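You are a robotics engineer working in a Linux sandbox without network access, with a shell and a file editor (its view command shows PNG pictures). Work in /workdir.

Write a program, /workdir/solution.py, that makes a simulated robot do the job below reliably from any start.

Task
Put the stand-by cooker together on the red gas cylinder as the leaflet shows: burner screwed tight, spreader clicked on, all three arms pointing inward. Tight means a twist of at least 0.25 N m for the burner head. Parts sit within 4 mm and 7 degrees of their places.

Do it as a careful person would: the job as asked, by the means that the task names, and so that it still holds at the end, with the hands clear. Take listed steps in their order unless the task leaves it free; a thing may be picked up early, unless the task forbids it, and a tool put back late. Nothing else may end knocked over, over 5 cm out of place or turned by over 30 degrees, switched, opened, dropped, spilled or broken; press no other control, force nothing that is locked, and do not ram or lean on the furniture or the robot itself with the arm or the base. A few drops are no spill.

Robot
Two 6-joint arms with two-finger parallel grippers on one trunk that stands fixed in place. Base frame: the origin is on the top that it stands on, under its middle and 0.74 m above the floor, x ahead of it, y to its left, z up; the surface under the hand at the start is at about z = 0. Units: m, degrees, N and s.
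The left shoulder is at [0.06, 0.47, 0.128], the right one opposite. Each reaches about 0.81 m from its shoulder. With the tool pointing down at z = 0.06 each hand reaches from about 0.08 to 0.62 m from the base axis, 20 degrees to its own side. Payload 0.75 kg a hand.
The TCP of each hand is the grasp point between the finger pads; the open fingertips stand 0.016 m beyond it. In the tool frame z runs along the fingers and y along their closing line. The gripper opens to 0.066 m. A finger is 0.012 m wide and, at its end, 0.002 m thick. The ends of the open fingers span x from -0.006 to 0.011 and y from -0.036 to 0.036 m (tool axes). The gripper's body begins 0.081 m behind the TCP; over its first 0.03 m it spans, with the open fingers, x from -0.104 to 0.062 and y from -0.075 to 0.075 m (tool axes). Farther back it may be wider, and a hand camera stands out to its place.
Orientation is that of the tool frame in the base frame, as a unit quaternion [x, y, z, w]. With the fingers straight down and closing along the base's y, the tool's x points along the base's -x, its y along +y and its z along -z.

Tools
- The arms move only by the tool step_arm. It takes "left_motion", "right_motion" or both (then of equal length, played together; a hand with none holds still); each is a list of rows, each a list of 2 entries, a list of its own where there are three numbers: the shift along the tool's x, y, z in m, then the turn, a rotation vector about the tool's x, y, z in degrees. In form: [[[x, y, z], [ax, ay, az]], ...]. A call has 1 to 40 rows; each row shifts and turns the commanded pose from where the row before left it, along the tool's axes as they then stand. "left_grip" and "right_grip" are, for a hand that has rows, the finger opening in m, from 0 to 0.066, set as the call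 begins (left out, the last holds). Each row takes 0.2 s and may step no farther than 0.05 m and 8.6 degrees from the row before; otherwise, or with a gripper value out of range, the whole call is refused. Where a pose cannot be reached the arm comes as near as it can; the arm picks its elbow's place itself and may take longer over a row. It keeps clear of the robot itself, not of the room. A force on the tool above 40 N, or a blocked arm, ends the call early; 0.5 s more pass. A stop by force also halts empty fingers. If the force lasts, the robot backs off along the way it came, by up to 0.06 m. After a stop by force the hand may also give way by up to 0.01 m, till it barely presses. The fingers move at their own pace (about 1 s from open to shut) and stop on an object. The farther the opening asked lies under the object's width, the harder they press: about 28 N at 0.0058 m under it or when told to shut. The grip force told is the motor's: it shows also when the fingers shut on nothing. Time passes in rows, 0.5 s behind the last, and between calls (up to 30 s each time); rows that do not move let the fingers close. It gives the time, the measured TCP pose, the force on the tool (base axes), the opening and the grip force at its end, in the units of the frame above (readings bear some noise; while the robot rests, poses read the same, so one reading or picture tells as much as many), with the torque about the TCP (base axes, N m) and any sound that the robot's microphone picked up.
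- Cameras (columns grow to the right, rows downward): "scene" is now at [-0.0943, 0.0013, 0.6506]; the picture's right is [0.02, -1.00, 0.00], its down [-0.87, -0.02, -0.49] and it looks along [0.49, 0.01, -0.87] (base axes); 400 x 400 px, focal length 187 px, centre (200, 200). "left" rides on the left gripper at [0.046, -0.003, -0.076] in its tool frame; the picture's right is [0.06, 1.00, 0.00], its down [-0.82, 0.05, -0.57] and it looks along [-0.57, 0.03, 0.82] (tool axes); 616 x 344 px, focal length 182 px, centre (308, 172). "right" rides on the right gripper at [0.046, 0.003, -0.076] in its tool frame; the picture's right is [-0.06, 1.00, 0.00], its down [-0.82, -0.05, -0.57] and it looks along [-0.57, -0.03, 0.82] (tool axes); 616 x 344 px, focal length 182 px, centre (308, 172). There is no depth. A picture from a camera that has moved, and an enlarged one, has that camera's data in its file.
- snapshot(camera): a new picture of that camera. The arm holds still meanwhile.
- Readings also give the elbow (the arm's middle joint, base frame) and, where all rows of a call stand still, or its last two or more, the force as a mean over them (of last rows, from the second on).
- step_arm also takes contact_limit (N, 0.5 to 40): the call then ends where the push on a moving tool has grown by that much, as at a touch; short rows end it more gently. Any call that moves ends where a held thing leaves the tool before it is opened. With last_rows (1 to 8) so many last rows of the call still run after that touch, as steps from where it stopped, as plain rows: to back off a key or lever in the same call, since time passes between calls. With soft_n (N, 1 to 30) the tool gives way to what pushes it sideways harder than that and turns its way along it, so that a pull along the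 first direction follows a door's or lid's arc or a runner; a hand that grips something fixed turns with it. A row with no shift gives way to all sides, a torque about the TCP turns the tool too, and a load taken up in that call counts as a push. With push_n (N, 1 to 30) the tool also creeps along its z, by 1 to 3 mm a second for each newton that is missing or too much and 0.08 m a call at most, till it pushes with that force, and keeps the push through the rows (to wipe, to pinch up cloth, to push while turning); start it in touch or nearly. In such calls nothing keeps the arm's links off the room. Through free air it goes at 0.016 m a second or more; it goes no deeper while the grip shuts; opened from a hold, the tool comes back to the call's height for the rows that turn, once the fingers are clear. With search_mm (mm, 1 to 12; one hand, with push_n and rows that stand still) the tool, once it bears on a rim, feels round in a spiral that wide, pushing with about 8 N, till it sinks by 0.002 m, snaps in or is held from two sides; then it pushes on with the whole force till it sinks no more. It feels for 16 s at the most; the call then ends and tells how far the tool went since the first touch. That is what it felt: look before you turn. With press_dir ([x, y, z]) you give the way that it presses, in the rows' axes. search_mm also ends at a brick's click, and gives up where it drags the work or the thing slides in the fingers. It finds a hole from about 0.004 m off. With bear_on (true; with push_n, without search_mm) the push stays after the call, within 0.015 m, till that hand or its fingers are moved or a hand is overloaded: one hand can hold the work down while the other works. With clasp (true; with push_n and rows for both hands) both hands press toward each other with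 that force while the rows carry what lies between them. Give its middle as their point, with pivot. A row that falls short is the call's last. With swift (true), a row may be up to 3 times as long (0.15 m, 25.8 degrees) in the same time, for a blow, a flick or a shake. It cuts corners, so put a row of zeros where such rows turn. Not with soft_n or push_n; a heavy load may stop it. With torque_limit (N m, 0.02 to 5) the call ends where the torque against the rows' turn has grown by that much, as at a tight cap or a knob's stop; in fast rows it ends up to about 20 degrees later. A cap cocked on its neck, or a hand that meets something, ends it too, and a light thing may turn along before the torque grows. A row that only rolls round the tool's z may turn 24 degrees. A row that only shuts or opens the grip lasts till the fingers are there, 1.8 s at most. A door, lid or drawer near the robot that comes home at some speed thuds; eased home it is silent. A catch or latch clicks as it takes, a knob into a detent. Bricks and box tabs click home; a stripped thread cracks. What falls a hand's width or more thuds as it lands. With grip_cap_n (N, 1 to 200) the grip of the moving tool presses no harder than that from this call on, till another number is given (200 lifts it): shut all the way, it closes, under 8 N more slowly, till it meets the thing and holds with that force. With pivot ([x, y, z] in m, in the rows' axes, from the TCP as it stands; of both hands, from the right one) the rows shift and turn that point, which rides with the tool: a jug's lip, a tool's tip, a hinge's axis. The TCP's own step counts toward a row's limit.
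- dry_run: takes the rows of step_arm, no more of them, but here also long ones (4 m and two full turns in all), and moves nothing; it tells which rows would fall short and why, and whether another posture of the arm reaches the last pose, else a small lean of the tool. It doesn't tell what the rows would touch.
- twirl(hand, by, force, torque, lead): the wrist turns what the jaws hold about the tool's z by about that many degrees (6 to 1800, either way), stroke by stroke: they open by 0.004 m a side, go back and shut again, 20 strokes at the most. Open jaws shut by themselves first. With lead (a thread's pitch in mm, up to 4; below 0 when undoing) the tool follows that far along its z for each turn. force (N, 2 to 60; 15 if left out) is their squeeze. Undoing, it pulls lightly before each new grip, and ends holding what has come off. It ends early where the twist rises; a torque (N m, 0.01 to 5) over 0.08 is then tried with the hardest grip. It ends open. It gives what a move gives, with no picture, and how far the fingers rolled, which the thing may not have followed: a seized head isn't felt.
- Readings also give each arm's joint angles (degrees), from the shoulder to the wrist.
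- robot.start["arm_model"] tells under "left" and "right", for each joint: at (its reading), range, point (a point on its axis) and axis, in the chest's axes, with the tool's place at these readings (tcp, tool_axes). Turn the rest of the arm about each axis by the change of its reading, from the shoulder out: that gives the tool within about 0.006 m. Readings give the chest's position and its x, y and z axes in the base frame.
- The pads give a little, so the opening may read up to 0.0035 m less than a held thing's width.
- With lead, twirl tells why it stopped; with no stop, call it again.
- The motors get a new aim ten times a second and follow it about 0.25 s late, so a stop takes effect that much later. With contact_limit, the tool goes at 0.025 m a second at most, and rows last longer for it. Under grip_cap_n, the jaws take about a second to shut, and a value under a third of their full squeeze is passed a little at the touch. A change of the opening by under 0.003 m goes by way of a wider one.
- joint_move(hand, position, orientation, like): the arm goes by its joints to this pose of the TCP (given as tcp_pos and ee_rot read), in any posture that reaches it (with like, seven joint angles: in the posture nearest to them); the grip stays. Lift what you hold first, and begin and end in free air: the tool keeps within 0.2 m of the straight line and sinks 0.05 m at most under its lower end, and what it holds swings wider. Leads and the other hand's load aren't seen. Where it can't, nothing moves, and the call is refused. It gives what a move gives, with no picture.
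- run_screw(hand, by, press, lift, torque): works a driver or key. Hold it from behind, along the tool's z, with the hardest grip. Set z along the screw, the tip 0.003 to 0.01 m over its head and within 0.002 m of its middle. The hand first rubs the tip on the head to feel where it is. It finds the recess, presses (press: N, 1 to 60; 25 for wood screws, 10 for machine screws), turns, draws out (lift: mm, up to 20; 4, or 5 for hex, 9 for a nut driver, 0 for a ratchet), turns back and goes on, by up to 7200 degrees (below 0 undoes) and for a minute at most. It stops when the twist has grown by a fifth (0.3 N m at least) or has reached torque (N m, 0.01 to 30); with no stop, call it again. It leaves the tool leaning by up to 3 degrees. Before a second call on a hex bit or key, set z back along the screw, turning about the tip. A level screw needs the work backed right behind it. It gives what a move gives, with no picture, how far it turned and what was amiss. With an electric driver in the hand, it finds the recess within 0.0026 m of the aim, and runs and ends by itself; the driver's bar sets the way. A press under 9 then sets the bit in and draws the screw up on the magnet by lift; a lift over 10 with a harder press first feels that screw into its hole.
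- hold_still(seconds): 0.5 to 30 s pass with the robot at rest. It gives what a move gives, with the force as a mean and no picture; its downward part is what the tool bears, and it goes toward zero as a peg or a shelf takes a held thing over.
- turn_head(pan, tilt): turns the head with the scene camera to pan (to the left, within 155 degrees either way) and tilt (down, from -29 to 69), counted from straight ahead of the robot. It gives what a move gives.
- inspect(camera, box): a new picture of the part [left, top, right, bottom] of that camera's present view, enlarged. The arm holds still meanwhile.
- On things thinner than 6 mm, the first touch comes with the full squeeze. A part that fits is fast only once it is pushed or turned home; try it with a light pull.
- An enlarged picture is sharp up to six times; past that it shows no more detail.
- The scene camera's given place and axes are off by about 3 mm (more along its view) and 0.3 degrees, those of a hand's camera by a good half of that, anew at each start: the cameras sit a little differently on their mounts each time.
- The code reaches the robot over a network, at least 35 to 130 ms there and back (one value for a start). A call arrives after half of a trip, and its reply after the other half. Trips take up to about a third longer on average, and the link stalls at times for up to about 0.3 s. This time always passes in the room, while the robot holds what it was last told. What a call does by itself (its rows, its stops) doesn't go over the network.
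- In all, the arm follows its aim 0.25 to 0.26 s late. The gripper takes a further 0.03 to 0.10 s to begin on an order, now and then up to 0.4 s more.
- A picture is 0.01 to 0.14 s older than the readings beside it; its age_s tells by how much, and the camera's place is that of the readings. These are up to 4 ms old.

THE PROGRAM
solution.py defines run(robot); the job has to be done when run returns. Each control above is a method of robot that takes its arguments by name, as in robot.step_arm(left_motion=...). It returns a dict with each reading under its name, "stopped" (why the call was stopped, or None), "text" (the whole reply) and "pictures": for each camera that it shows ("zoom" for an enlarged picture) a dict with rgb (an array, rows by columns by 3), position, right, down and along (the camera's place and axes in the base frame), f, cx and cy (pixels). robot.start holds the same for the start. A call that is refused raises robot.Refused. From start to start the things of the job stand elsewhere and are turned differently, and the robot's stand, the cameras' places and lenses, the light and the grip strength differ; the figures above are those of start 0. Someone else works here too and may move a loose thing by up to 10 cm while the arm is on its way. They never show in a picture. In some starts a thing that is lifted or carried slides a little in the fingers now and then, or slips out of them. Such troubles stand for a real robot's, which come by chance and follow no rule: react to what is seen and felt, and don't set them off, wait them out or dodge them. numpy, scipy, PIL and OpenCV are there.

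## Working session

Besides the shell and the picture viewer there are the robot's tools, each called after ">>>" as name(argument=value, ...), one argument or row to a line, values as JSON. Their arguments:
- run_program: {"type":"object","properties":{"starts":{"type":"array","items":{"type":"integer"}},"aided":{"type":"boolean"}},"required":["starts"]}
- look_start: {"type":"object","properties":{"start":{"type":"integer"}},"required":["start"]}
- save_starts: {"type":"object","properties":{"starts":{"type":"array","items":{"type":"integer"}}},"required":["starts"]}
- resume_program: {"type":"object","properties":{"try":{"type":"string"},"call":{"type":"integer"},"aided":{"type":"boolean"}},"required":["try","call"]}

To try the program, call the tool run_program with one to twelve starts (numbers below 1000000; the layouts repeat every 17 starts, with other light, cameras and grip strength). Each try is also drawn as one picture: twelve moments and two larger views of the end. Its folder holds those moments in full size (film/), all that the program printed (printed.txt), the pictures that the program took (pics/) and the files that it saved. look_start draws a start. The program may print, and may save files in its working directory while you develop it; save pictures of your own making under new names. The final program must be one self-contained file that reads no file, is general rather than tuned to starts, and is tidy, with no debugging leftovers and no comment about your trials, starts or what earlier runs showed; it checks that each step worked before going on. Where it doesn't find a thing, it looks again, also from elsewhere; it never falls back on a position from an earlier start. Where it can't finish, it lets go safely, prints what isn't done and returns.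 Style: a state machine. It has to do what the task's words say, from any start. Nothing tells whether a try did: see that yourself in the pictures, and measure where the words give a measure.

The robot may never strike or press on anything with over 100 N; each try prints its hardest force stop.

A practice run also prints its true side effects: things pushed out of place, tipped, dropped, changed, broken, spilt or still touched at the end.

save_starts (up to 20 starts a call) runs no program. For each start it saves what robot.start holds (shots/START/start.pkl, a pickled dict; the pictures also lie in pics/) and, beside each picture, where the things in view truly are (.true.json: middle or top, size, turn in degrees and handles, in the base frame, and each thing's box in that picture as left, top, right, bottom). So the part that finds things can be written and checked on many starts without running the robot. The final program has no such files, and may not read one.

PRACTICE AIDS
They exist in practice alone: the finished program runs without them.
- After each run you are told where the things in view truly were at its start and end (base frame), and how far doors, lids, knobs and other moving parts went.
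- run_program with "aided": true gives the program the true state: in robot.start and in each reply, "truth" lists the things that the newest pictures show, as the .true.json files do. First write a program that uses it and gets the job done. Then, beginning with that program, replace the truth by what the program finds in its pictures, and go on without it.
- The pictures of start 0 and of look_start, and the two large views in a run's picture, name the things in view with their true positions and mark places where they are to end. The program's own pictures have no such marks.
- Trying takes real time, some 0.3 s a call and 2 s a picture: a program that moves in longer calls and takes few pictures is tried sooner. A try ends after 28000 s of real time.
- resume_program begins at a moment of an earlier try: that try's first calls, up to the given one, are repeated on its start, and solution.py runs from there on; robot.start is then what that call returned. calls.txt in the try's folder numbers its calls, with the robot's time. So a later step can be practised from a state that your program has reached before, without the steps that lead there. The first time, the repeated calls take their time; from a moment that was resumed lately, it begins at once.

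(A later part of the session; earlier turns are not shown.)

```bash
cd /workdir; cat dev/p90_moves.py; cat dev/p70_plan.py; cat dev/p30_parts.py
```

```text
# ---------------------------------------------------------------------------- choosing grasps and postures

Move = namedtuple('Move', 'hand part spin grasp place')  # with no place, the part is to be laid down
HOVER = 0.025  # how far over its place a carried part halts


class Planner:
    """Chooses the hand, grasp and posture for each step."""

    def __init__(self, scene, hands):
        self.scene, self.hands = scene, hands
        self.shunned = []  # tool poses at which something went wrong

    def cost(self, hand, tools, weights, room, width, slack=0.0):
        """The cost of passing through some tool poses, for many choices of each."""
        q = hand.joints_for(np.stack(tools, -3))
        cost = (strain(q) * weights).sum(-1)
        fine = np.isfinite(cost)
        if fine.any():
            balls = hand.balls_at(q[fine], hand_balls(width))
            cost[fine] += np.maximum(crowding(room.clearance(balls) + slack), stooping(balls)).max(-1)
        for bad in self.shunned:
            away, across = tools[0][..., :2, 3] - bad[:2, 3], np.cross(tools[0][..., :3, 1], bad[:3, 1])
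            cost += 2 * np.exp(-dot(away, away) / 0.06 ** 2 - dot(across, across) / 0.25)
        return cost

    def taking(self, hand, part, tools, room):
        stops = [tools, part.backed(tools, 0.5), part.backed(tools), shift(z=part.lifts[-1]) @ tools]
        return self.cost(hand, stops, [0.5, 0.1, 0.1, 0.2], room, part.opening)

    def placing(self, hand, part, tools, room, slack=0.0):
        """tools are the poses that would hold the part at the height of the cylinder's bottom."""
        entry, low, over = (shift(z=z) @ tools for z in (part.entry, part.release - MM, part.entry + HOVER))
        return self.cost(hand, [entry, low, over, part.backed(low)], [0.8, 0.2, 0.1, 0.1], room, part.parting, slack)

    def places(self, part):
        """Where on the cylinder a part may go."""
        if not isinstance(part, Arm):
            return np.array(part.spins)
        return np.array([T for T in SOCKETS if not self.scene.arm_at(self.scene.cylinder, T)])

    def moves(self, part, T):
        """(cost, move) pairs for mounting a part that stands or lies at T."""
        room, options = self.scene.room(part, floor=-0.01), []
        costs, grasps = (np.array(column) for column in zip(*part.grasps))
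        spins, places = np.array(part.spins), self.places(part)
        for hand in self.hands:
            takes = self.taking(hand, part, T @ spins @ grasps[:, None], room)
            puts = self.placing(hand, part, self.scene.cylinder.resting @ places @ grasps[:, None], room)
            for cost, grasp, take, put in zip(costs, grasps, takes, puts):
                move = Move(hand, part, spins[take.argmin()], grasp, places[put.argmin()])
                options.append((take.min() + max(cost, RELAY), move._replace(place=None)))
                if cost < RELAY:
                    options.append((take.min() + cost + put.min(), move))
        return options

    def move(self, part):
        return cheapest(self.moves(part, part.world), f'no hand can take the {part.name}')

    def onward(self, move):
        """The move with the best place for the part as it now sits in the hand, or with none."""
        if move.place is None:
            return move
        places = self.places(move.part)
        tools = self.scene.cylinder.resting @ places @ inv(move.part.T)
        costs = self.placing(move.hand, move.part, tools, self.scene.room(), slack=4 * MM)
        if isinstance(move.part, Arm):
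            costs += 1000 * np.array([gap(T, move.place)[0] for T in places])
        return move._replace(place=places[costs.argmin()] if np.isfinite(costs.min()) else None)

    def pressing(self, part):
        """The move whose grasp sets the shut fingertips on the top of a part that sits on the cylinder."""
        leans = np.repeat([0, 10, 20, 30], 24)
        grasps = np.array([shift(z=part.crown) @ downward(15 * k, lean) @ shift(-0.003, 0, -0.0165)
                           for k, lean in enumerate(leans)])
        tools, room, place = part.poised @ grasps, self.scene.room(part), self.scene.place_of(part)
        options = []
        for hand in self.hands:
            costs = self.cost(hand, [tools, part.backed(tools)], [1, 0.1], room, 0.02, 6 * MM) + (leans / 15) ** 2
            options += [(cost, Move(hand, part, np.eye(4), grasp, place)) for cost, grasp in zip(costs, grasps)]
        return cheapest(options, f'no hand can press the {part.name} home')

    def lookout(self, move):
        """A posture near its place from which the held part leaves the cylinder in sight."""
        hand, part = move[:2]
        C, over = self.scene.cylinder.resting, shift(z=part.entry + HOVER) @ inv(part.T)
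        last = hand.joints_for(C @ move.place @ over)
        if not part.aside:
            return last
        tools = C @ np.array(part.spins) @ shift(part.aside) @ over
        q = hand.joints_for(tools)
        costs = self.cost(hand, [tools], [0.3], self.scene.room(), part.parting)
        costs += np.abs(q - last) @ [3, 3, 3, 1, 1, 0.3] / 50
        return cheapest(zip(costs, q), 'the cylinder cannot be seen past the part')

    def laying(self, hand, part):
        """The tool pose from which a held part comes to lie on the free table, the right way up and handy to take."""
        points = np.vstack([apply(part.T, part.shape.skin), [(0, 0, 0.02)]])
        places = [shift(0.2 + x, 0.05 + y, 0.002) for x, y in grid((0.08, 0.04), (0.2, 0.04))]
        places += [shift(0.2 + x, 0.13 + y, 0.03) for x, y in grid((0.08, 0.04), (0.16, 0.04))]  # for a level hand
        tools, costs = [], []
        for yaw, lean in itertools.product(range(0, 360, 30), range(-55, 76, 10)):
            R = downward(yaw, lean)
            R[:3, 3] = -apply(R @ part.T, part.shape.middle) * [1, 1, 0] - apply(R, points)[:, 2].min() * UP
            rest = part.settled(R @ part.T)
            topple = gap(rest, R @ part.T)[1]
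            tools += [place @ R for place in places]
            costs += [(topple / 12) ** 2 if topple < 65 and rest[2, 2] > -0.5 else 150.0] * len(places)
        tools, room = np.array(tools), self.scene.room(floor=-0.02)
        middles = tools @ part.T @ np.r_[part.shape.middle, 1]
        costs += middles[:, 2] / 0.003 + self.cost(hand, [tools, shift(z=0.06) @ tools], [0.5, 0.1], room, part.opening)
        spots = middles[:, None] * [1, 1, 0, 0] + [0, 0, 0.01, 0]
        costs += crowding(self.scene.room(floor=-1).clearance(spots) - 0.04, 0.01)
        unlike = leaders(1 / (1 + costs), np.c_[middles[:, :2] / 0.2, tools[:, :3, 1]], 0.5, 30)
        sequels = [min(4 * RELAY, *(cost for cost, _ in self.moves(part, part.settled(tools[k] @ part.T))))
                   for k in unlike]
        return cheapest(zip(costs[unlike] + sequels, tools[unlike]), f'there is no room to lay the {part.name} down')

    def arm_move(self):
        """The first move of the cheapest way to fill the sockets; an arm may change hands by way of a socket."""
        scene, sample = self.scene, self.scene.arms[0]
        C = scene.cylinder.resting
        arms = [scene.arm_at(scene.cylinder, T) for T in SOCKETS]
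        arms += [arm for arm in scene.arms if arm.located and arm not in arms]
        spots = [C @ T @ shift(z=sample.seat) for T in SOCKETS] + [arm.world for arm in arms[3:]]
        fixed = [scene.stand] + [thing for thing in scene.others() if thing not in scene.arms]
        costs, grasps = (np.array(column) for column in zip(*(pair for pair in sample.grasps if pair[0] < RELAY)))
        queue, order = [(0.0, 0, frozenset(k for k, arm in enumerate(arms) if arm), None)], itertools.count(1)
        held = {k for k, arm in enumerate(arms) if arm and arm.parent is scene.holder}
        ends = {k for k in held if abs(arms[k].T[1, 3]) > 0.02}  # the holder tips up easily with the last arm at an end
        reached = {}
        while queue and frozenset(range(3)) not in reached:
            so_far, _, taken, first = heapq.heappop(queue)
            if taken in reached:
                continue
            reached[taken] = (so_far - 1000 * sum(k < 3 for k in taken), first)
            for source, hand in itertools.product(taken, self.hands):
                room = Room(fixed + [Body(sample.shape, spots[k]) for k in taken - {source}], -0.003)
                take = costs + self.taking(hand, sample, spots[source] @ grasps, room)
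                if taken & ends == taken & held == {source}:
                    take += 6
                for goal in set(range(3)) - taken if np.isfinite(take).any() else ():
                    total = 4 + take + self.placing(hand, sample, C @ SOCKETS[goal] @ grasps, room)
                    move = first or Move(hand, arms[source], np.eye(4), grasps[total.argmin()], SOCKETS[goal])
                    if np.isfinite(total.min()):
                        heapq.heappush(queue, (so_far + total.min(), next(order), taken - {source} | {goal}, move))
        return cheapest(reached.values(), '') or self.move(arms[-1] or sample)

    def stroke(self):
        """The best way to turn the mounted head: a hand, a grasp, and the headings where a stroke begins and ends."""
        head, room, options = self.scene.head, self.scene.room(self.scene.head), []
        axis, headings = pose(self.scene.cylinder.resting[:3, 3] + head.seat * UP), np.arange(540, -540, -10)
        spins = np.array([turn('z', a) for a in headings])
        for hand, lean in itertools.product(self.hands, (0, 8, 16, 24, 32)):
            grasp = head.grasp(lean)
            tools = axis @ spins @ grasp
            costs = 0.3 * self.cost(hand, [tools, shift(z=0.03) @ tools], [1, 0.01], room, head.opening)
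            q = hand.joints_for(tools)
            for first, count in itertools.product(range(36), range(6, 33, 2)):
                run = slice(first, first + count + 1)
                if np.abs(np.diff(q[run], axis=0)).max() < 25:
                    cost = costs[run].mean() + lean / 8 + 25 / count
                    options.append((cost, (hand, grasp, headings[run][0], headings[run][-1])))
        return cheapest(options, 'no hand can turn the burner head')

    def views(self, hand, thing, point, distance):
        """Postures from which a hand's camera has a point in sight: (cost, joint angles, direction), the best first."""
        tools = np.array([looking(point, distance, yaw, lean) for yaw in range(0, 360, 15) for lean in (0, 15, 30, 45)])
        q, eyes = hand.joints_for(tools), (tools @ hand.mount)[:, :3, 3]
        sights = point + np.linspace(0.3, 0.9, 8)[:, None] * (eyes - point)[:, None]
        clear = np.minimum(self.scene.room().clearance(hand.balls_at(q, hand_balls(0.066))) - 0.035,
                           self.scene.room(thing).clearance(np.pad(sights, ((0, 0), (0, 0), (0, 1)))) - 0.01)
        costs = np.where(clear > 0, strain(q), np.inf)
        return [(costs[k], q[k], unit(eyes[k] - point)) for k in np.argsort(costs) if costs[k] < 5]


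def cheapest(options, complaint):
    cost, choice = min(options, key=lambda option: option[0], default=(np.inf, None))
    if not np.isfinite(cost):
        raise Setback(complaint)
    return choice


# ---------------------------------------------------------------------------- finding a way

class Room:
    """What a hand has to keep clear of: bodies, and a floor that stands for all low things."""

    FAR, FLOOR = 0.05, 0.045

    def __init__(self, bodies, floor=FLOOR):
        self.floor = floor
        self.blocks = [(body.world @ T, *sizes) for body in bodies for T, *sizes in body.shape.blocks]

    def clearance(self, balls):
        """The least distance to anything, for each set of balls."""
        flat = balls.reshape(-1, 4)
        least = np.minimum(flat[:, 2] - self.floor, self.FAR + flat[:, 3])
        x, y = np.ascontiguousarray(flat[:, :2].T)
        for T, half, r, wall in self.blocks:
            reach = np.abs(T[:2, :3]) @ (half + [r, r, 0]) + self.FAR + 0.036
            near = np.nonzero((np.abs(x - T[0, 3]) < reach[0]) & (np.abs(y - T[1, 3]) < reach[1]))[0]
            a, b, c = (np.abs(apply(inv(T), flat[near, :3])) - half).T
            side = np.hypot(np.maximum(a, 0), np.maximum(b, 0)) + np.minimum(np.maximum(a, b), 0) - r
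            side = np.maximum(side, -side - wall)
            distance = np.hypot(np.maximum(side, 0), np.maximum(c, 0)) + np.minimum(np.maximum(side, c), 0)
            least[near] = np.minimum(least[near], distance)
        return (least - flat[:, 3]).reshape(balls.shape[:-1]).min(-1)


def strain(q):
    """How ill a posture suits fine work: 0 for a good one, infinite past the joints' limits."""
    shoulder, elbow, roll, pitch, spin = (q[..., j] for j in range(1, 6))
    excess = [(65 - elbow) / 18, (pitch - 112) / 8, (35 - pitch) / 10,
              (np.abs(roll) - 65) / 25, (np.abs(spin) - 150) / 15]
    allowed = ((elbow > Hand.STRETCHED) & (elbow < 150) & (shoulder > -75) & (shoulder < 85)
               & (pitch > 12) & (pitch < 123) & (np.abs(roll) < 125) & (np.abs(spin) < 171))
    return np.where(allowed, (np.maximum(excess, 0) ** 2).sum(0), np.inf)


def crowding(clearance, wanted=0.016):
    """The cost of working so near to other things."""
    return np.where(clearance > 2.5 * MM, (np.maximum(wanted - clearance, 0) / 0.006) ** 2, np.inf)


def stooping(balls):
    """The cost of bringing more than the fingers down among the low things, for each set of balls."""
    height = np.where(balls[..., 3] > 0, balls[..., 2] - balls[..., 3], np.inf).min(-1)
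    return np.minimum(crowding(height - Room.FLOOR), 30 + crowding(height - 0.008))


def find_route(start, goal, clearance, margin=0.02):
    """Joint waypoints from start to goal that keep a margin, or as much of it as the ends allow."""
    weights = np.array([8, 8, 6, 3, 3, 1.5]) * MM  # about how far a degree moves the hand

    def length(a, b):
        return np.linalg.norm((a - b) * weights, axis=-1)

    ends = clearance(np.array([start, goal]))

    def free(a, b):
        q = np.linspace(a, b, int(length(a, b) / 0.015) + 2)
        allowed = np.minimum(ends[0] + 0.15 * length(q, start), ends[1] + 0.15 * length(q, goal))
        needed = np.minimum(allowed - 3 * MM, margin)
        return (clearance(q) >= needed).all()

    if free(start, goal):
        return [goal]
    dice = np.random.default_rng(0)
    for spread in (0.5, 1.0, 1.5, 2.0):
        shares = np.clip(dice.uniform(-0.3, 1.3, (160, 1)), 0, 1)
        detours = dice.normal(size=(160, 6)) * [8, 10, 12, 8, 12, 10] - [0, 14, 0, 0, 0, 0]
        vias = start + shares * (goal - start) + spread * detours
        vias = vias[np.isfinite(strain(vias))]
        vias = vias[clearance(vias) > margin]
        firsts = [v for v in vias[np.argsort(length(vias, start))[:40]] if free(start, v)]
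        lasts = [v for v in vias[np.argsort(length(vias, goal))[:40]] if free(v, goal)]
        pairs = sorted(itertools.product(firsts, lasts),
                       key=lambda p: length(start, p[0]) + length(*p) + length(p[1], goal))
        for a, b in pairs[:60]:
            if free(a, b):
                return [a, b, goal]
    raise Setback('no free way was found')


def looking(point, distance, yaw, lean):
    """A tool pose whose camera has a point at this distance, in the clear beyond the fingertips."""
    return pose(point) @ downward(yaw, lean) @ shift(0.24 * distance - 0.046, 0, 0.076 - distance)




def make_cylinder():
    body = [(56, 14.4), (68, 17.8), (77.5, 22.1), (85.8, 25.9), (89.6, 33.1), (91, 42), (90.7, 85), (88.9, 96.4),
            (84.4, 104.5), (77.5, 111.4), (68.2, 117.5), (55.9, 121.6), (41.4, 124.9), (24, 126.8), (0, 127.5)]
    s = Shape().lathe(body, RED, step=2.5, weight=0.5, sides=32)
    s.lathe([(12, 126), (12, 158), (0, 158)], ANY, sides=12).lathe([(4.6, 158), (4.3, 178), (0, 178)], ANY, sides=8)
    return s.block(0, 102, r=90).block(0, 115, r=78).block(0, 126, r=56).block(0, 154, r=58).block(0, 178, r=12)


def make_socket():
    s = Shape().prism(rectangle(8.2, 7), 116, 158, RED, caps=(1,), lid=rectangle(5.5, 4.5)).block(100, 158, 8, 7)
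    return s.prism(rectangle(5.5, 4.5)[::-1], 157, 158, ANY, caps=(1,), lid=(), weight=1.5)


def make_shield():
    profile = [(6, 0), (28.5, 0), (56, 19), (56, 33), (54, 33), (54, 20), (28, 2), (6, 2), (6, 0)]
    return Shape(GREY_HUE).lathe(profile, GREY, step=2.5, sides=32).block(0, 12, r=42).block(10, 33, r=56, wall=4)


def make_head():
    profile = [(0, 1.5), (4.8, 1.5), (6.6, 0), (9.7, 0), (9.7, 25), (26, 37), (26, 57), (4, 57), (4, 63), (0, 63)]
    return Shape(GREY_HUE).lathe(profile, GREY).block(0, 63, r=4).block(0, 30, r=12).block(30, 57, r=24)


def make_spreader():
    s = Shape(BRASS_HUE).lathe([(0, 7), (4.5, 7), (4.5, 0), (20.4, 0), (20.4, 8.7)], BRASS, weight=0.5)
    return s.lathe([(0, 8.7), (21.9, 8.7), (21.9, 11.6), (0, 11.6)], BRASS).block(0, 12, r=22)


def make_arm():
    """A pot support arm: its foot at the origin, its bar along x."""
    profile = [(5, 94.5), (12.5, 101.3), (42, 106), (42, 115), (-1.7, 115), (-5, 111.7), (-5, 0), (5, 0)]
    s = Shape(GREY_HUE).prism(profile, -4, 4, DARK, turn('x', 90))
    heights, across = s.edges[:, 2], np.abs(s.edges[:, 4]) > 0.9
    top = (heights > 0.105) & (across | (s.edges[:, 0] < 10 * MM) & (heights > 0.111))
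    s.edges[top, 12:15] = GREY  # these faces catch the light
    ends = top | (heights < 0.1 * MM)  # these short edges alone tell how far it has slid, so they count fourfold
    s.edges = np.repeat(s.edges, np.where(ends, 4, 1), 0)
    return s.block(0, 115, 5, 4).block(103, 115, 23.5, 4, T=shift(18.5 * MM))


def make_holder():
    T = shift(14 * MM)
    s = Shape().prism(rectangle(45.7, 85.7), 0, 12, ANY, T, step=4, weight=0.5).block(0, 12, 45, 85, T=T)
    for y in (-55, 0, 55):
        T = shift(y=y * MM)
        s.prism(rectangle(11, 10), 12, 51, ANY, T, step=2.5, weight=0.5, caps=(1,), lid=rectangle(5.5, 4.5))
        s.block(0, 51, 11, 10, T=T)
    return s


def make_leaflet():
    """The leaflet's printed face, leaning back from its foot; other leaflets may stand to its right."""
    T = turn('y', 30)
    return Shape().prism(rectangle(0.5, 210), 0, 300, ANY, T, step=8).block(0, 303, 100, 470, T=T @ shift(0.1, -0.25))


def make_tray():
    ways = [(np.cos(a), np.sin(a)) for a in (np.arange(16) + 0.5) * np.pi / 8]
    corners = [(np.sign(c) * 80 + r * c, np.sign(s) * 175 + r * s, z) for c, s in ways for r, z in ((15, 0), (25, 40))]
    return Shape().hull(corners, RED, step=8).block(0, 38, 80, 175, 21)


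def make_stand():
    """The robot's own fixed parts: the head's pole and the arms' bases."""
    s = Shape().block(0, 700, r=30).block(0, 70, r=50)
    for y in (-0.47, 0.47):
        s.block(0, 150, r=60, T=shift(0.06, y)).block(0, 20, r=95, T=shift(0.06, y))
    return s


def make_fingers(width):
    s = Shape()
    tip = [(-2.2, 0.3, 1.3, 16.5), (7.9, 0.3, 1.3, 16.5), (19.4, 2.8, 21.4, -37), (-18.4, 3.9, 21.4, -37)]
    root = [(20, 4, 26, -36), (-19, 4, 23, -37), (27, 5, 29, -42), (27, 5, 29, -52), (-26, 5, 29, -52),
            (20, 6, 27, -72), (-20, 6, 27, -72)]
    for side, (corners, weight) in itertools.product((-1, 1), ((tip, 1), (root, 0))):
        s.hull([(x, side * (y + width / 2 / MM), z) for x, *ys, z in corners for y in ys], DARK, 1.0, weight)
    s.edges = s.edges[s.edges[:, 2] > -30 * MM]
    return s


def hand_balls(width):
    """Balls (x, y, z, radius) in the tool's frame that take in the fingers, the gripper and its cameras."""
    levels = [(16, -3, 8, 2), (3, -7, 11, 6), (-10, -10, 14, 11), (-23, -14, 17, 16), (-37, -19, 20, 23),
              (-50, -26, 27, 29), (-68, -20, 20, 27)]
    fingers = [(x, side * (width / 2 / MM + y), z, 0) for z, x0, x1, thick in levels
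               for x in (x0, (x0 + x1) / 2, x1) for y in (thick / 6, thick) for side in (-1, 1)]
    rail = [(0, y, -92, 21) for y in range(-60, 61, 20)]
    cameras = [(50, 0, -84, 14), (30, 0, -88, 10), (-80, -12, -120, 25), (-80, 12, -120, 25), (-45, 0, -130, 22)]
    return np.array(fingers + rail + cameras + [(0, 0, z, 36) for z in (-120, -145, -170, -200)]) * MM
```

>>> run_program(
  starts=[350,351,352,353,354,355,356,357,358,359,360,361],
)

```text
start 350: the program ran to its end; ended at 1036 s after 460 calls; force stops 0; side effects: none; picture: runs/044_start350/film.png
truly, at the start (base frame, m): small gas cylinder middle [0.315, 0.174, 0.089], turned -98.0 degrees; wind shield middle [0.223, 0.402, 0.017], turned -100.0 degrees; pot support arm middle [0.287, -0.024, 0.073], turned -81.0 degrees; pot support arm middle [0.341, -0.015, 0.073], turned -81.0 degrees; pot support arm middle [0.395, -0.007, 0.073], turned -81.0 degrees; burner head middle [0.475, 0.12, 0.032], turned -13.0 degrees; flame spreader middle [0.473, 0.206, 0.006], turned 104.0 degrees; egg rack base middle [0.34, -0.41, 0.016], turned -90.0 degrees; burner board middle [0.43, 0.352, 0.011], turned -90.0 degrees; arm holder middle [0.342, -0.02, 0.026], turned -81.0 degrees; fresh quail egg middle [0.3, -0.255, 0.023], turned -147.0 degrees; fresh quail egg middle [0.25, -0.255, 0.023], turned 5.0 degrees; stand-by cooker leaflet middle [0.649, 0.203, 0.133], turned -88.0 degrees; fresh quail egg middle [0.3, -0.205, 0.023], turned -177.0 degrees; fresh quail egg middle [0.25, -0.205, 0.023], turned 49.0 degrees; pulp egg holder middle [0.275, -0.205, 0.007], turned -90.0 degrees
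truly, at the end (base frame, m): small gas cylinder middle [0.315, 0.173, 0.089], turned -98.0 degrees; wind shield middle [0.315, 0.174, 0.175], turned 166.0 degrees; pot support arm middle [0.369, 0.166, 0.185], turned -8.0 degrees; pot support arm middle [0.294, 0.223, 0.185], turned 112.0 degrees; pot support arm middle [0.282, 0.13, 0.185], turned -128.0 degrees; burner head middle [0.315, 0.173, 0.192], turned 125.0 degrees; flame spreader middle [0.315, 0.173, 0.223], turned -44.0 degrees; egg rack base middle [0.34, -0.41, 0.016], turned -90.0 degrees; fresh quail egg middle [0.25, -0.255, 0.023], turned 5.0 degrees; fresh quail egg middle [0.3, -0.255, 0.023], turned -147.0 degrees; napkin middle [0.421, 0.556, 0.017], its own corners [[0.494, 0.646, 0.005], [0.332, 0.653, 0.005], [0.328, 0.458, 0.005], [0.52, 0.459, 0.031]], 43% lying open; fresh quail egg middle [0.25, -0.205, 0.023], turned 49.0 degrees; fresh quail egg middle [0.3, -0.205, 0.023], turned -177.0 degrees; burner board middle [0.43, 0.352, 0.011], turned -90.0 degrees; pulp egg holder middle [0.275, -0.205, 0.007], turned -90.0 degrees; fresh quail egg middle [0.25, -0.155, 0.023], turned 127.0 degrees
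pick: the burner head is not where it was
lay: the burner head has to be taken anew
lift: the holder came up with the arm
The cooker is put together.

start 351: the program ran to its end; ended at 963 s after 354 calls; force stops 0; side effects: none; picture: runs/044_start351/film.png
truly, at the start (base frame, m): small gas cylinder middle [0.299, 0.106, 0.089], turned -89.0 degrees; wind shield middle [0.187, 0.292, 0.017], turned -147.0 degrees; pot support arm middle [0.255, -0.118, 0.073], turned -92.0 degrees; pot support arm middle [0.31, -0.12, 0.073], turned -92.0 degrees; pot support arm middle [0.365, -0.121, 0.073], turned -92.0 degrees; burner head middle [0.451, -0.051, 0.032], turned 121.0 degrees; flame spreader middle [0.448, 0.128, 0.006], turned -14.0 degrees; arm holder middle [0.31, -0.124, 0.026], turned -92.0 degrees; fresh quail egg middle [0.3, -0.255, 0.023], turned 139.0 degrees; fresh quail egg middle [0.25, -0.255, 0.023], turned 127.0 degrees; fresh quail egg middle [0.3, -0.305, 0.023], turned -177.0 degrees; fresh quail egg middle [0.25, -0.305, 0.023], turned 49.0 degrees; burner board middle [0.43, 0.252, 0.011], turned -90.0 degrees; pulp egg holder middle [0.275, -0.305, 0.007], turned -90.0 degrees; fresh quail egg middle [0.3, -0.355, 0.023], turned -147.0 degrees; fresh quail egg middle [0.25, -0.355, 0.023], turned 5.0 degrees
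truly, at the end (base frame, m): small gas cylinder middle [0.299, 0.106, 0.089], turned -89.0 degrees; wind shield middle [0.299, 0.105, 0.175], turned 7.0 degrees; pot support arm middle [0.255, -0.118, 0.073], turned -92.0 degrees; pot support arm middle [0.31, -0.12, 0.073], turned -92.0 degrees; pot support arm middle [0.365, -0.121, 0.073], turned -92.0 degrees; burner head middle [0.41, -0.152, 0.026], turned -69.0 degrees; flame spreader middle [0.448, 0.128, 0.006], turned -14.0 degrees; fresh quail egg middle [0.25, -0.355, 0.023], turned 5.0 degrees; fresh quail egg middle [0.3, -0.355, 0.023], turned -147.0 degrees; fresh quail egg middle [0.25, -0.305, 0.023], turned 49.0 degrees; egg rack base middle [0.34, -0.51, 0.016], turned -90.0 degrees; fresh quail egg middle [0.3, -0.305, 0.023], turned -177.0 degrees; pulp egg holder middle [0.275, -0.305, 0.007], turned -90.0 degrees; fresh quail egg middle [0.25, -0.255, 0.023], turned 127.0 degrees; fresh quail egg middle [0.3, -0.255, 0.023], turned 139.0 degrees; napkin middle [0.421, 0.456, 0.017], its own corners [[0.494, 0.546, 0.005], [0.332, 0.553, 0.005], [0.328, 0.358, 0.005], [0.52, 0.359, 0.031]], 43% lying open
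pick: the burner head is not where it was
pick: the burner head is not where it was
pick: the burner head is not where it was
pick: the burner head is not where it was
pick: the burner head is not where it was
pick: the burner head is not where it was
pick: the burner head is not where it was
pick: the burner head is not where it was
pick: the burner head is not where it was
pick: the burner head is not where it was
pick: the burner head is not where it was
Not done: burner head on the stud, burner head screwed tight, flame spreader clicked on, arm 1 in its socket, arm 2 in its socket, arm 3 in its socket, last look at the cooker

start 352: the program ran to its end; ended at 893 s after 436 calls; force stops 0; side effects: none; picture: runs/044_start352/film.png
truly, at the start (base frame, m): small gas cylinder middle [0.248, 0.035, 0.089], turned -103.0 degrees; wind shield middle [0.142, 0.235, 0.017], turned 13.0 degrees; pot support arm middle [0.207, -0.154, 0.073], turned -80.0 degrees; pot support arm middle [0.261, -0.145, 0.073], turned -80.0 degrees; pot support arm middle [0.315, -0.136, 0.073], turned -80.0 degrees; burner head middle [0.413, -0.122, 0.032], turned 138.0 degrees; flame spreader middle [0.381, 0.254, 0.012], turned 96.0 degrees; arm holder middle [0.262, -0.149, 0.026], turned -80.0 degrees; burner board middle [0.348, 0.21, 0.011], turned -98.0 degrees; stand-by cooker leaflet middle [0.586, 0.062, 0.133], turned -90.0 degrees; fresh quail egg middle [0.25, -0.305, 0.023], turned 139.0 degrees; fresh quail egg middle [0.2, -0.305, 0.023], turned 127.0 degrees; fresh quail egg middle [0.25, -0.355, 0.023], turned -177.0 degrees; upper egg tier middle [0.395, -0.345, 0.01], turned -90.0 degrees; fresh quail egg middle [0.2, -0.355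, 0.023], turned 49.0 degrees; pulp egg holder middle [0.225, -0.355, 0.007], turned -90.0 degrees
truly, at the end (base frame, m): small gas cylinder middle [0.245, 0.036, 0.089], turned -105.0 degrees; wind shield middle [0.245, 0.036, 0.175], turned -129.0 degrees; pot support arm middle [0.297, 0.022, 0.185], turned -15.0 degrees; pot support arm middle [0.207, -0.002, 0.185], turned -135.0 degrees; pot support arm middle [0.231, 0.089, 0.185], turned 105.0 degrees; burner head middle [0.245, 0.036, 0.192], turned 65.0 degrees; flame spreader middle [0.245, 0.036, 0.223], turned -90.0 degrees; fresh quail egg middle [0.2, -0.405, 0.023], turned 5.0 degrees; fresh quail egg middle [0.25, -0.405, 0.023], turned -147.0 degrees; fresh quail egg middle [0.2, -0.355, 0.023], turned 49.0 degrees; fresh quail egg middle [0.25, -0.355, 0.023], turned -177.0 degrees; fresh quail egg middle [0.2, -0.305, 0.023], turned 127.0 degrees; pulp egg holder middle [0.225, -0.355, 0.007], turned -90.0 degrees; fresh quail egg middle [0.25, -0.305, 0.023], turned 139.0 degrees; egg rack base middle [0.29, -0.56, 0.016], turned -90.0 degrees; napkin middle [0.371, 0.406, 0.017], its own corners [[0.444, 0.496, 0.005], [0.282, 0.503, 0.005], [0.278, 0.308, 0.005], [0.47, 0.309, 0.031]], 43% lying open
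The cooker is put together.

start 353: the program ran to its end; ended at 903 s after 474 calls; force stops 0; side effects: none; picture: runs/044_start353/film.png
truly, at the start (base frame, m): small gas cylinder middle [0.342, 0.11, 0.089], turned -90.0 degrees; wind shield middle [0.127, 0.121, 0.017], turned -46.0 degrees; pot support arm middle [0.302, -0.09, 0.073], turned -83.0 degrees; pot support arm middle [0.357, -0.083, 0.073], turned -83.0 degrees; pot support arm middle [0.411, -0.076, 0.073], turned -83.0 degrees; burner head middle [0.482, 0.224, 0.032], turned -95.0 degrees; flame spreader middle [0.346, 0.309, 0.014], turned 13.0 degrees; arm holder middle [0.357, -0.087, 0.026], turned -83.0 degrees; fresh quail egg middle [0.3, -0.205, 0.023], turned 139.0 degrees; fresh quail egg middle [0.25, -0.205, 0.023], turned 127.0 degrees; fresh quail egg middle [0.3, -0.255, 0.023], turned -177.0 degrees; fresh quail egg middle [0.25, -0.255, 0.023], turned 49.0 degrees; burner board middle [0.408, 0.323, 0.011], turned -109.0 degrees; pulp egg holder middle [0.275, -0.255, 0.007], turned -90.0 degrees; fresh quail egg middle [0.3, -0.305, 0.023], turned -147.0 degrees; fresh quail egg middle [0.25, -0.305, 0.023], turned 5.0 degrees
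truly, at the end (base frame, m): small gas cylinder middle [0.342, 0.11, 0.089], turned -90.0 degrees; wind shield middle [0.342, 0.11, 0.175], turned -105.0 degrees; pot support arm middle [0.396, 0.11, 0.185], turned 0.0 degrees; pot support arm middle [0.315, 0.063, 0.185], turned -120.0 degrees; pot support arm middle [0.315, 0.157, 0.185], turned 120.0 degrees; burner head middle [0.342, 0.11, 0.192], turned 163.0 degrees; flame spreader middle [0.342, 0.11, 0.223], turned 93.0 degrees; fresh quail egg middle [0.25, -0.305, 0.023], turned 5.0 degrees; egg rack base middle [0.34, -0.46, 0.016], turned -90.0 degrees; fresh quail egg middle [0.3, -0.305, 0.023], turned -147.0 degrees; fresh quail egg middle [0.25, -0.255, 0.023], turned 49.0 degrees; fresh quail egg middle [0.3, -0.255, 0.023], turned -177.0 degrees; napkin middle [0.421, 0.506, 0.017], its own corners [[0.494, 0.596, 0.005], [0.331, 0.604, 0.005], [0.328, 0.409, 0.005], [0.52, 0.409, 0.031]], 43% lying open; pulp egg holder middle [0.275, -0.255, 0.007], turned -90.0 degrees; fresh quail egg middle [0.25, -0.205, 0.023], turned 127.0 degrees; burner board middle [0.408, 0.323, 0.011], turned -109.0 degrees
lift: the left hand was stopped: stopped in row 9 (left hand): the held thing left the tool; the commanded pose is now the measured one
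The cooker is put together.

start 354: the program ran to its end; ended at 850 s after 429 calls; force stops 0; side effects: none; picture: runs/044_start354/film.png
truly, at the start (base frame, m): small gas cylinder middle [0.313, 0.033, 0.089], turned -78.0 degrees; wind shield middle [0.092, 0.25, 0.017], turned 168.0 degrees; pot support arm middle [0.255, -0.168, 0.073], turned -94.0 degrees; pot support arm middle [0.31, -0.173, 0.073], turned -94.0 degrees; pot support arm middle [0.365, -0.177, 0.073], turned -94.0 degrees; burner head middle [0.147, 0.062, 0.032], turned -46.0 degrees; flame spreader middle [0.364, 0.256, 0.014], turned 102.0 degrees; arm holder middle [0.31, -0.177, 0.026], turned -94.0 degrees; burner board middle [0.381, 0.219, 0.011], turned -82.0 degrees; fresh quail egg middle [0.25, -0.305, 0.023], turned 139.0 degrees; fresh quail egg middle [0.2, -0.305, 0.023], turned 127.0 degrees; fresh quail egg middle [0.25, -0.355, 0.023], turned -177.0 degrees; upper egg tier middle [0.395, -0.345, 0.01], turned -90.0 degrees; fresh quail egg middle [0.2, -0.355, 0.023], turned 49.0 degrees; pulp egg holder middle [0.225, -0.355, 0.007], turned -90.0 degrees; fresh quail egg middle [0.25, -0.405, 0.023], turned -147.0 degrees
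truly, at the end (base frame, m): small gas cylinder middle [0.312, 0.034, 0.089], turned -79.0 degrees; wind shield middle [0.313, 0.033, 0.175], turned 78.0 degrees; pot support arm middle [0.366, 0.045, 0.185], turned 11.0 degrees; pot support arm middle [0.295, -0.018, 0.185], turned -108.0 degrees; pot support arm middle [0.276, 0.074, 0.185], turned 131.0 degrees; burner head middle [0.312, 0.034, 0.192], turned -138.0 degrees; flame spreader middle [0.312, 0.034, 0.223], turned 121.0 degrees; fresh quail egg middle [0.2, -0.405, 0.023], turned 5.0 degrees; fresh quail egg middle [0.25, -0.405, 0.023], turned -147.0 degrees; fresh quail egg middle [0.2, -0.355, 0.023], turned 49.0 degrees; fresh quail egg middle [0.25, -0.355, 0.023], turned -177.0 degrees; fresh quail egg middle [0.2, -0.305, 0.023], turned 127.0 degrees; pulp egg holder middle [0.225, -0.355, 0.007], turned -90.0 degrees; egg rack base middle [0.29, -0.56, 0.016], turned -90.0 degrees; fresh quail egg middle [0.25, -0.305, 0.023], turned 139.0 degrees; napkin middle [0.371, 0.406, 0.017], its own corners [[0.444, 0.496, 0.005], [0.281, 0.504, 0.005], [0.278, 0.309, 0.005], [0.47, 0.309, 0.031]], 43% lying open
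The cooker is put together.

start 355: the program ran to its end; ended at 850 s after 431 calls; force stops 0; side effects: none; picture: runs/044_start355/film.png
truly, at the start (base frame, m): small gas cylinder middle [0.227, 0.068, 0.089], turned -91.0 degrees; wind shield middle [0.102, 0.261, 0.017], turned -86.0 degrees; pot support arm middle [0.122, -0.119, 0.073], turned -89.0 degrees; pot support arm middle [0.177, -0.118, 0.073], turned -89.0 degrees; pot support arm middle [0.232, -0.117, 0.073], turned -89.0 degrees; burner head middle [0.375, 0.171, 0.032], turned 52.0 degrees; flame spreader middle [0.277, 0.246, 0.014], turned 105.0 degrees; burner board middle [0.344, 0.231, 0.011], turned -87.0 degrees; arm holder middle [0.177, -0.122, 0.026], turned -89.0 degrees; stand-by cooker leaflet middle [0.537, 0.095, 0.133], turned -90.0 degrees; fresh quail egg middle [0.2, -0.255, 0.023], turned 139.0 degrees; fresh quail egg middle [0.15, -0.255, 0.023], turned 127.0 degrees; fresh quail egg middle [0.2, -0.305, 0.023], turned -177.0 degrees; upper egg tier middle [0.345, -0.295, 0.01], turned -90.0 degrees; fresh quail egg middle [0.15, -0.305, 0.023], turned 49.0 degrees; pulp egg holder middle [0.175, -0.305, 0.007], turned -90.0 degrees
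truly, at the end (base frame, m): small gas cylinder middle [0.227, 0.068, 0.089], turned -91.0 degrees; wind shield middle [0.226, 0.068, 0.175], turned 96.0 degrees; pot support arm middle [0.281, 0.068, 0.185], turned -1.0 degrees; pot support arm middle [0.199, 0.022, 0.185], turned -121.0 degrees; pot support arm middle [0.2, 0.116, 0.185], turned 119.0 degrees; burner head middle [0.227, 0.068, 0.192], turned 28.0 degrees; flame spreader middle [0.227, 0.068, 0.223], turned 174.0 degrees; fresh quail egg middle [0.2, -0.355, 0.023], turned -147.0 degrees; egg rack base middle [0.24, -0.51, 0.016], turned -90.0 degrees; fresh quail egg middle [0.15, -0.355, 0.023], turned 5.0 degrees; napkin middle [0.321, 0.456, 0.017], its own corners [[0.394, 0.546, 0.005], [0.231, 0.554, 0.005], [0.228, 0.359, 0.005], [0.42, 0.359, 0.031]], 43% lying open; fresh quail egg middle [0.2, -0.305, 0.023], turned -177.0 degrees; fresh quail egg middle [0.15, -0.305, 0.023], turned 49.0 degrees; washing tray middle [0.323, 0.555, 0.02], turned -90.0 degrees; pulp egg holder middle [0.175, -0.305, 0.007], turned -90.0 degrees; fresh quail egg middle [0.2, -0.255, 0.023], turned 139.0 degrees
The cooker is put together.

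start 356: the program ran to its end; ended at 930 s after 498 calls; force stops 0; side effects: none; picture: runs/044_start356/film.png
truly, at the start (base frame, m): small gas cylinder middle [0.271, 0.018, 0.089], turned -90.0 degrees; wind shield middle [0.148, 0.206, 0.017], turned 168.0 degrees; pot support arm middle [0.289, -0.179, 0.073], turned -98.0 degrees; pot support arm middle [0.343, -0.187, 0.073], turned -98.0 degrees; pot support arm middle [0.397, -0.195, 0.073], turned -98.0 degrees; burner head middle [0.478, -0.028, 0.032], turned 42.0 degrees; flame spreader middle [0.423, 0.207, 0.014], turned -121.0 degrees; arm holder middle [0.342, -0.191, 0.026], turned -98.0 degrees; fresh quail egg middle [0.3, -0.305, 0.023], turned 139.0 degrees; fresh quail egg middle [0.25, -0.305, 0.023], turned 127.0 degrees; fresh quail egg middle [0.3, -0.355, 0.023], turned -177.0 degrees; fresh quail egg middle [0.25, -0.355, 0.023], turned 49.0 degrees; pulp egg holder middle [0.275, -0.355, 0.007], turned -90.0 degrees; burner board middle [0.436, 0.191, 0.011], turned -103.0 degrees; upper egg tier middle [0.445, -0.345, 0.01], turned -90.0 degrees; fresh quail egg middle [0.3, -0.405, 0.023], turned -147.0 degrees
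truly, at the end (base frame, m): small gas cylinder middle [0.27, 0.019, 0.089], turned -91.0 degrees; wind shield middle [0.271, 0.019, 0.175], turned 62.0 degrees; pot support arm middle [0.324, 0.017, 0.185], turned -1.0 degrees; pot support arm middle [0.245, 0.066, 0.185], turned 119.0 degrees; pot support arm middle [0.242, -0.028, 0.185], turned -121.0 degrees; burner head middle [0.27, 0.019, 0.192], turned 39.0 degrees; flame spreader middle [0.27, 0.019, 0.223], turned -33.0 degrees; fresh quail egg middle [0.25, -0.405, 0.023], turned 5.0 degrees; fresh quail egg middle [0.3, -0.405, 0.023], turned -147.0 degrees; fresh quail egg middle [0.25, -0.355, 0.023], turned 49.0 degrees; fresh quail egg middle [0.3, -0.355, 0.023], turned -177.0 degrees; fresh quail egg middle [0.25, -0.305, 0.023], turned 127.0 degrees; pulp egg holder middle [0.275, -0.355, 0.007], turned -90.0 degrees; fresh quail egg middle [0.3, -0.305, 0.023], turned 139.0 degrees; egg rack base middle [0.34, -0.56, 0.016], turned -90.0 degrees; napkin middle [0.421, 0.406, 0.017], its own corners [[0.494, 0.496, 0.005], [0.331, 0.504, 0.005], [0.328, 0.309, 0.005], [0.52, 0.309, 0.031]], 43% lying open
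The cooker is put together.

start 357: the program ran to its end; ended at 971 s after 462 calls; force stops 0; side effects: none; picture: runs/044_start357/film.png
truly, at the start (base frame, m): small gas cylinder middle [0.315, 0.045, 0.089], turned -86.0 degrees; wind shield middle [0.12, 0.14, 0.017], turned 137.0 degrees; pot support arm middle [0.213, -0.155, 0.073], turned -86.0 degrees; pot support arm middle [0.268, -0.151, 0.073], turned -86.0 degrees; pot support arm middle [0.323, -0.147, 0.073], turned -86.0 degrees; burner head middle [0.489, 0.112, 0.032], turned -152.0 degrees; flame spreader middle [0.387, 0.247, 0.014], turned 72.0 degrees; arm holder middle [0.268, -0.155, 0.026], turned -86.0 degrees; fresh quail egg middle [0.3, -0.305, 0.023], turned 139.0 degrees; burner board middle [0.428, 0.225, 0.011], turned -84.0 degrees; fresh quail egg middle [0.25, -0.305, 0.023], turned 127.0 degrees; fresh quail egg middle [0.3, -0.355, 0.023], turned -177.0 degrees; fresh quail egg middle [0.25, -0.355, 0.023], turned 49.0 degrees; pulp egg holder middle [0.275, -0.355, 0.007], turned -90.0 degrees; upper egg tier middle [0.445, -0.345, 0.01], turned -90.0 degrees; fresh quail egg middle [0.3, -0.405, 0.023], turned -147.0 degrees
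truly, at the end (base frame, m): small gas cylinder middle [0.315, 0.045, 0.089], turned -86.0 degrees; wind shield middle [0.316, 0.045, 0.175], turned 33.0 degrees; pot support arm middle [0.369, 0.049, 0.185], turned 4.0 degrees; pot support arm middle [0.285, 0.091, 0.185], turned 124.0 degrees; pot support arm middle [0.291, -0.004, 0.185], turned -116.0 degrees; burner head middle [0.315, 0.045, 0.192], turned -174.0 degrees; flame spreader middle [0.315, 0.045, 0.223], turned 76.0 degrees; fresh quail egg middle [0.25, -0.405, 0.023], turned 5.0 degrees; fresh quail egg middle [0.25, -0.355, 0.023], turned 49.0 degrees; fresh quail egg middle [0.3, -0.405, 0.023], turned -147.0 degrees; fresh quail egg middle [0.3, -0.355, 0.023], turned -177.0 degrees; fresh quail egg middle [0.25, -0.305, 0.023], turned 127.0 degrees; pulp egg holder middle [0.275, -0.355, 0.007], turned -90.0 degrees; fresh quail egg middle [0.3, -0.305, 0.023], turned 139.0 degrees; egg rack base middle [0.34, -0.56, 0.016], turned -90.0 degrees; napkin middle [0.421, 0.406, 0.017], its own corners [[0.494, 0.496, 0.005], [0.332, 0.503, 0.005], [0.328, 0.308, 0.005], [0.52, 0.309, 0.031]], 43% lying open
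pick: the burner head is not where it was
lay: the burner head has to be taken anew
The cooker is put together.

start 358: the program ran to its end; ended at 743 s after 356 calls; force stops 0; side effects: none; picture: runs/044_start358/film.png
truly, at the start (base frame, m): small gas cylinder middle [0.351, 0.148, 0.089], turned 178.0 degrees; wind shield middle [0.106, 0.267, 0.017], turned -3.0 degrees; pot support arm middle [0.156, -0.04, 0.073], turned -124.0 degrees; pot support arm middle [0.202, -0.07, 0.073], turned -124.0 degrees; pot support arm middle [0.248, -0.101, 0.073], turned -124.0 degrees; burner head middle [0.1, 0.154, 0.032], turned 76.0 degrees; flame spreader middle [0.334, 0.359, 0.01], turned -150.0 degrees; burner board middle [0.371, 0.301, 0.011], turned -91.0 degrees; egg rack base middle [0.29, -0.46, 0.016], turned -90.0 degrees; stand-by cooker leaflet middle [0.601, 0.213, 0.133], turned -93.0 degrees; fresh quail egg middle [0.25, -0.305, 0.023], turned -147.0 degrees; fresh quail egg middle [0.2, -0.305, 0.023], turned 5.0 degrees; napkin middle [0.371, 0.506, 0.017], its own corners [[0.444, 0.596, 0.005], [0.282, 0.603, 0.005], [0.278, 0.408, 0.005], [0.47, 0.409, 0.031]], 43% lying open; fresh quail egg middle [0.25, -0.255, 0.023], turned -177.0 degrees; fresh quail egg middle [0.2, -0.255, 0.023], turned 49.0 degrees; boiling rack leaflet middle [0.609, -0.46, 0.133], turned -90.0 degrees
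truly, at the end (base frame, m): small gas cylinder middle [0.351, 0.147, 0.089], turned 178.0 degrees; wind shield middle [0.35, 0.147, 0.175], turned -175.0 degrees; pot support arm middle [0.399, 0.173, 0.185], turned 28.0 degrees; pot support arm middle [0.349, 0.093, 0.185], turned -92.0 degrees; pot support arm middle [0.304, 0.176, 0.185], turned 148.0 degrees; burner head middle [0.351, 0.147, 0.192], turned -82.0 degrees; flame spreader middle [0.351, 0.147, 0.223], turned 150.0 degrees; egg rack base middle [0.29, -0.46, 0.016], turned -90.0 degrees; fresh quail egg middle [0.2, -0.305, 0.023], turned 5.0 degrees; fresh quail egg middle [0.25, -0.305, 0.023], turned -147.0 degrees; napkin middle [0.371, 0.506, 0.017], its own corners [[0.444, 0.596, 0.005], [0.282, 0.603, 0.005], [0.278, 0.408, 0.005], [0.47, 0.409, 0.031]], 43% lying open; fresh quail egg middle [0.2, -0.255, 0.023], turned 49.0 degrees; fresh quail egg middle [0.25, -0.255, 0.023], turned -177.0 degrees; pulp egg holder middle [0.225, -0.255, 0.007], turned -90.0 degrees; washing tray middle [0.373, 0.605, 0.02], turned -90.0 degrees; fresh quail egg middle [0.2, -0.205, 0.023], turned 127.0 degrees
The cooker is put together.

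start 359: the program ran to its end; ended at 990 s after 530 calls; force stops 0; side effects: none; picture: runs/044_start359/film.png
truly, at the start (base frame, m): small gas cylinder middle [0.306, 0.08, 0.089], turned -99.0 degrees; wind shield middle [0.072, 0.161, 0.017], turned -173.0 degrees; pot support arm middle [0.298, -0.114, 0.073], turned -105.0 degrees; pot support arm middle [0.351, -0.128, 0.073], turned -105.0 degrees; pot support arm middle [0.404, -0.142, 0.073], turned -105.0 degrees; burner head middle [0.456, 0.311, 0.024], turned -7.0 degrees; flame spreader middle [0.248, 0.279, 0.006], turned 154.0 degrees; arm holder middle [0.35, -0.132, 0.026], turned -105.0 degrees; fresh quail egg middle [0.25, -0.255, 0.023], turned 139.0 degrees; burner board middle [0.397, 0.249, 0.011], turned -90.0 degrees; fresh quail egg middle [0.2, -0.255, 0.023], turned 127.0 degrees; fresh quail egg middle [0.25, -0.305, 0.023], turned -177.0 degrees; upper egg tier middle [0.395, -0.295, 0.01], turned -90.0 degrees; fresh quail egg middle [0.2, -0.305, 0.023], turned 49.0 degrees; pulp egg holder middle [0.225, -0.305, 0.007], turned -90.0 degrees; fresh quail egg middle [0.25, -0.355, 0.023], turned -147.0 degrees
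truly, at the end (base frame, m): small gas cylinder middle [0.306, 0.08, 0.089], turned -99.0 degrees; wind shield middle [0.307, 0.08, 0.175], turned 140.0 degrees; pot support arm middle [0.287, 0.131, 0.185], turned 111.0 degrees; pot support arm middle [0.36, 0.071, 0.185], turned -9.0 degrees; pot support arm middle [0.271, 0.038, 0.185], turned -129.0 degrees; burner head middle [0.306, 0.08, 0.192], turned -156.0 degrees; flame spreader middle [0.306, 0.08, 0.223], turned -145.0 degrees; fresh quail egg middle [0.2, -0.355, 0.023], turned 5.0 degrees; fresh quail egg middle [0.25, -0.355, 0.023], turned -147.0 degrees; egg rack base middle [0.29, -0.51, 0.016], turned -90.0 degrees; fresh quail egg middle [0.2, -0.305, 0.023], turned 49.0 degrees; fresh quail egg middle [0.25, -0.305, 0.023], turned -177.0 degrees; napkin middle [0.371, 0.458, 0.017], its own corners [[0.444, 0.549, 0.005], [0.281, 0.556, 0.005], [0.278, 0.361, 0.005], [0.472, 0.362, 0.031]], 43% lying open; pulp egg holder middle [0.225, -0.305, 0.007], turned -90.0 degrees; fresh quail egg middle [0.2, -0.255, 0.023], turned 127.0 degrees; fresh quail egg middle [0.25, -0.255, 0.023], turned 139.0 degrees
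lift: the holder came up with the arm
The cooker is put together.

start 360: the program ran to its end; ended at 894 s after 465 calls; force stops 0; side effects: none; picture: runs/044_start360/film.png
truly, at the start (base frame, m): small gas cylinder middle [0.327, 0.007, 0.089], turned -90.0 degrees; wind shield middle [0.226, 0.198, 0.017], turned 177.0 degrees; pot support arm middle [0.224, -0.15, 0.073], turned -101.0 degrees; pot support arm middle [0.278, -0.16, 0.073], turned -101.0 degrees; pot support arm middle [0.332, -0.171, 0.073], turned -101.0 degrees; burner head middle [0.49, 0.219, 0.024], turned -25.0 degrees; flame spreader middle [0.388, 0.166, 0.014], turned -98.0 degrees; arm holder middle [0.278, -0.164, 0.026], turned -101.0 degrees; fresh quail egg middle [0.3, -0.355, 0.023], turned 139.0 degrees; fresh quail egg middle [0.25, -0.355, 0.023], turned 127.0 degrees; burner board middle [0.427, 0.161, 0.011], turned -98.0 degrees; fresh quail egg middle [0.3, -0.405, 0.023], turned -177.0 degrees; fresh quail egg middle [0.25, -0.405, 0.023], turned 49.0 degrees; pulp egg holder middle [0.275, -0.405, 0.007], turned -90.0 degrees; fresh quail egg middle [0.3, -0.455, 0.023], turned -147.0 degrees; fresh quail egg middle [0.25, -0.455, 0.023], turned 5.0 degrees
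truly, at the end (base frame, m): small gas cylinder middle [0.327, 0.007, 0.089], turned -90.0 degrees; wind shield middle [0.326, 0.007, 0.175], turned 113.0 degrees; pot support arm middle [0.381, 0.007, 0.185], turned 0.0 degrees; pot support arm middle [0.299, -0.04, 0.185], turned -120.0 degrees; pot support arm middle [0.3, 0.054, 0.185], turned 120.0 degrees; burner head middle [0.327, 0.007, 0.192], turned 58.0 degrees; flame spreader middle [0.327, 0.007, 0.223], turned 19.0 degrees; fresh quail egg middle [0.25, -0.455, 0.023], turned 5.0 degrees; fresh quail egg middle [0.25, -0.405, 0.023], turned 49.0 degrees; fresh quail egg middle [0.3, -0.455, 0.023], turned -147.0 degrees; fresh quail egg middle [0.25, -0.355, 0.023], turned 127.0 degrees; fresh quail egg middle [0.3, -0.405, 0.023], turned -177.0 degrees; fresh quail egg middle [0.3, -0.355, 0.023], turned 139.0 degrees; pulp egg holder middle [0.275, -0.405, 0.007], turned -90.0 degrees; egg rack base middle [0.34, -0.61, 0.016], turned -90.0 degrees; washing tray middle [0.423, 0.457, 0.02], turned -90.0 degrees
The cooker is put together.

start 361: the program ran to its end; ended at 822 s after 420 calls; force stops 0; side effects: none; picture: runs/044_start361/film.png
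truly, at the start (base frame, m): small gas cylinder middle [0.224, -0.033, 0.089], turned -82.0 degrees; wind shield middle [0.142, 0.211, 0.017], turned 163.0 degrees; pot support arm middle [0.323, -0.196, 0.073], turned -106.0 degrees; pot support arm middle [0.376, -0.212, 0.073], turned -106.0 degrees; pot support arm middle [0.429, -0.227, 0.073], turned -106.0 degrees; burner head middle [0.412, -0.105, 0.032], turned 8.0 degrees; flame spreader middle [0.357, 0.192, 0.014], turned -94.0 degrees; arm holder middle [0.374, -0.216, 0.026], turned -106.0 degrees; fresh quail egg middle [0.25, -0.355, 0.023], turned 139.0 degrees; fresh quail egg middle [0.2, -0.355, 0.023], turned 127.0 degrees; burner board middle [0.396, 0.172, 0.011], turned -75.0 degrees; fresh quail egg middle [0.25, -0.405, 0.023], turned -177.0 degrees; fresh quail egg middle [0.2, -0.405, 0.023], turned 49.0 degrees; upper egg tier middle [0.395, -0.395, 0.01], turned -90.0 degrees; pulp egg holder middle [0.225, -0.405, 0.007], turned -90.0 degrees; fresh quail egg middle [0.25, -0.455, 0.023], turned -147.0 degrees
truly, at the end (base frame, m): small gas cylinder middle [0.223, -0.033, 0.089], turned -82.0 degrees; wind shield middle [0.224, -0.033, 0.175], turned 51.0 degrees; pot support arm middle [0.277, -0.025, 0.185], turned 8.0 degrees; pot support arm middle [0.203, -0.083, 0.185], turned -112.0 degrees; pot support arm middle [0.19, 0.01, 0.185], turned 128.0 degrees; burner head middle [0.223, -0.033, 0.192], turned 3.0 degrees; flame spreader middle [0.223, -0.033, 0.223], turned -166.0 degrees; fresh quail egg middle [0.2, -0.455, 0.023], turned 5.0 degrees; fresh quail egg middle [0.25, -0.455, 0.023], turned -147.0 degrees; fresh quail egg middle [0.2, -0.405, 0.023],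 turned 49.0 degrees; fresh quail egg middle [0.25, -0.405, 0.023], turned -177.0 degrees; fresh quail egg middle [0.2, -0.355, 0.023], turned 127.0 degrees; fresh quail egg middle [0.25, -0.355, 0.023], turned 139.0 degrees; pulp egg holder middle [0.225, -0.405, 0.007], turned -90.0 degrees; egg rack base middle [0.29, -0.61, 0.016], turned -90.0 degrees; washing tray middle [0.373, 0.455, 0.02], turned -90.0 degrees
The cooker is put together.
```

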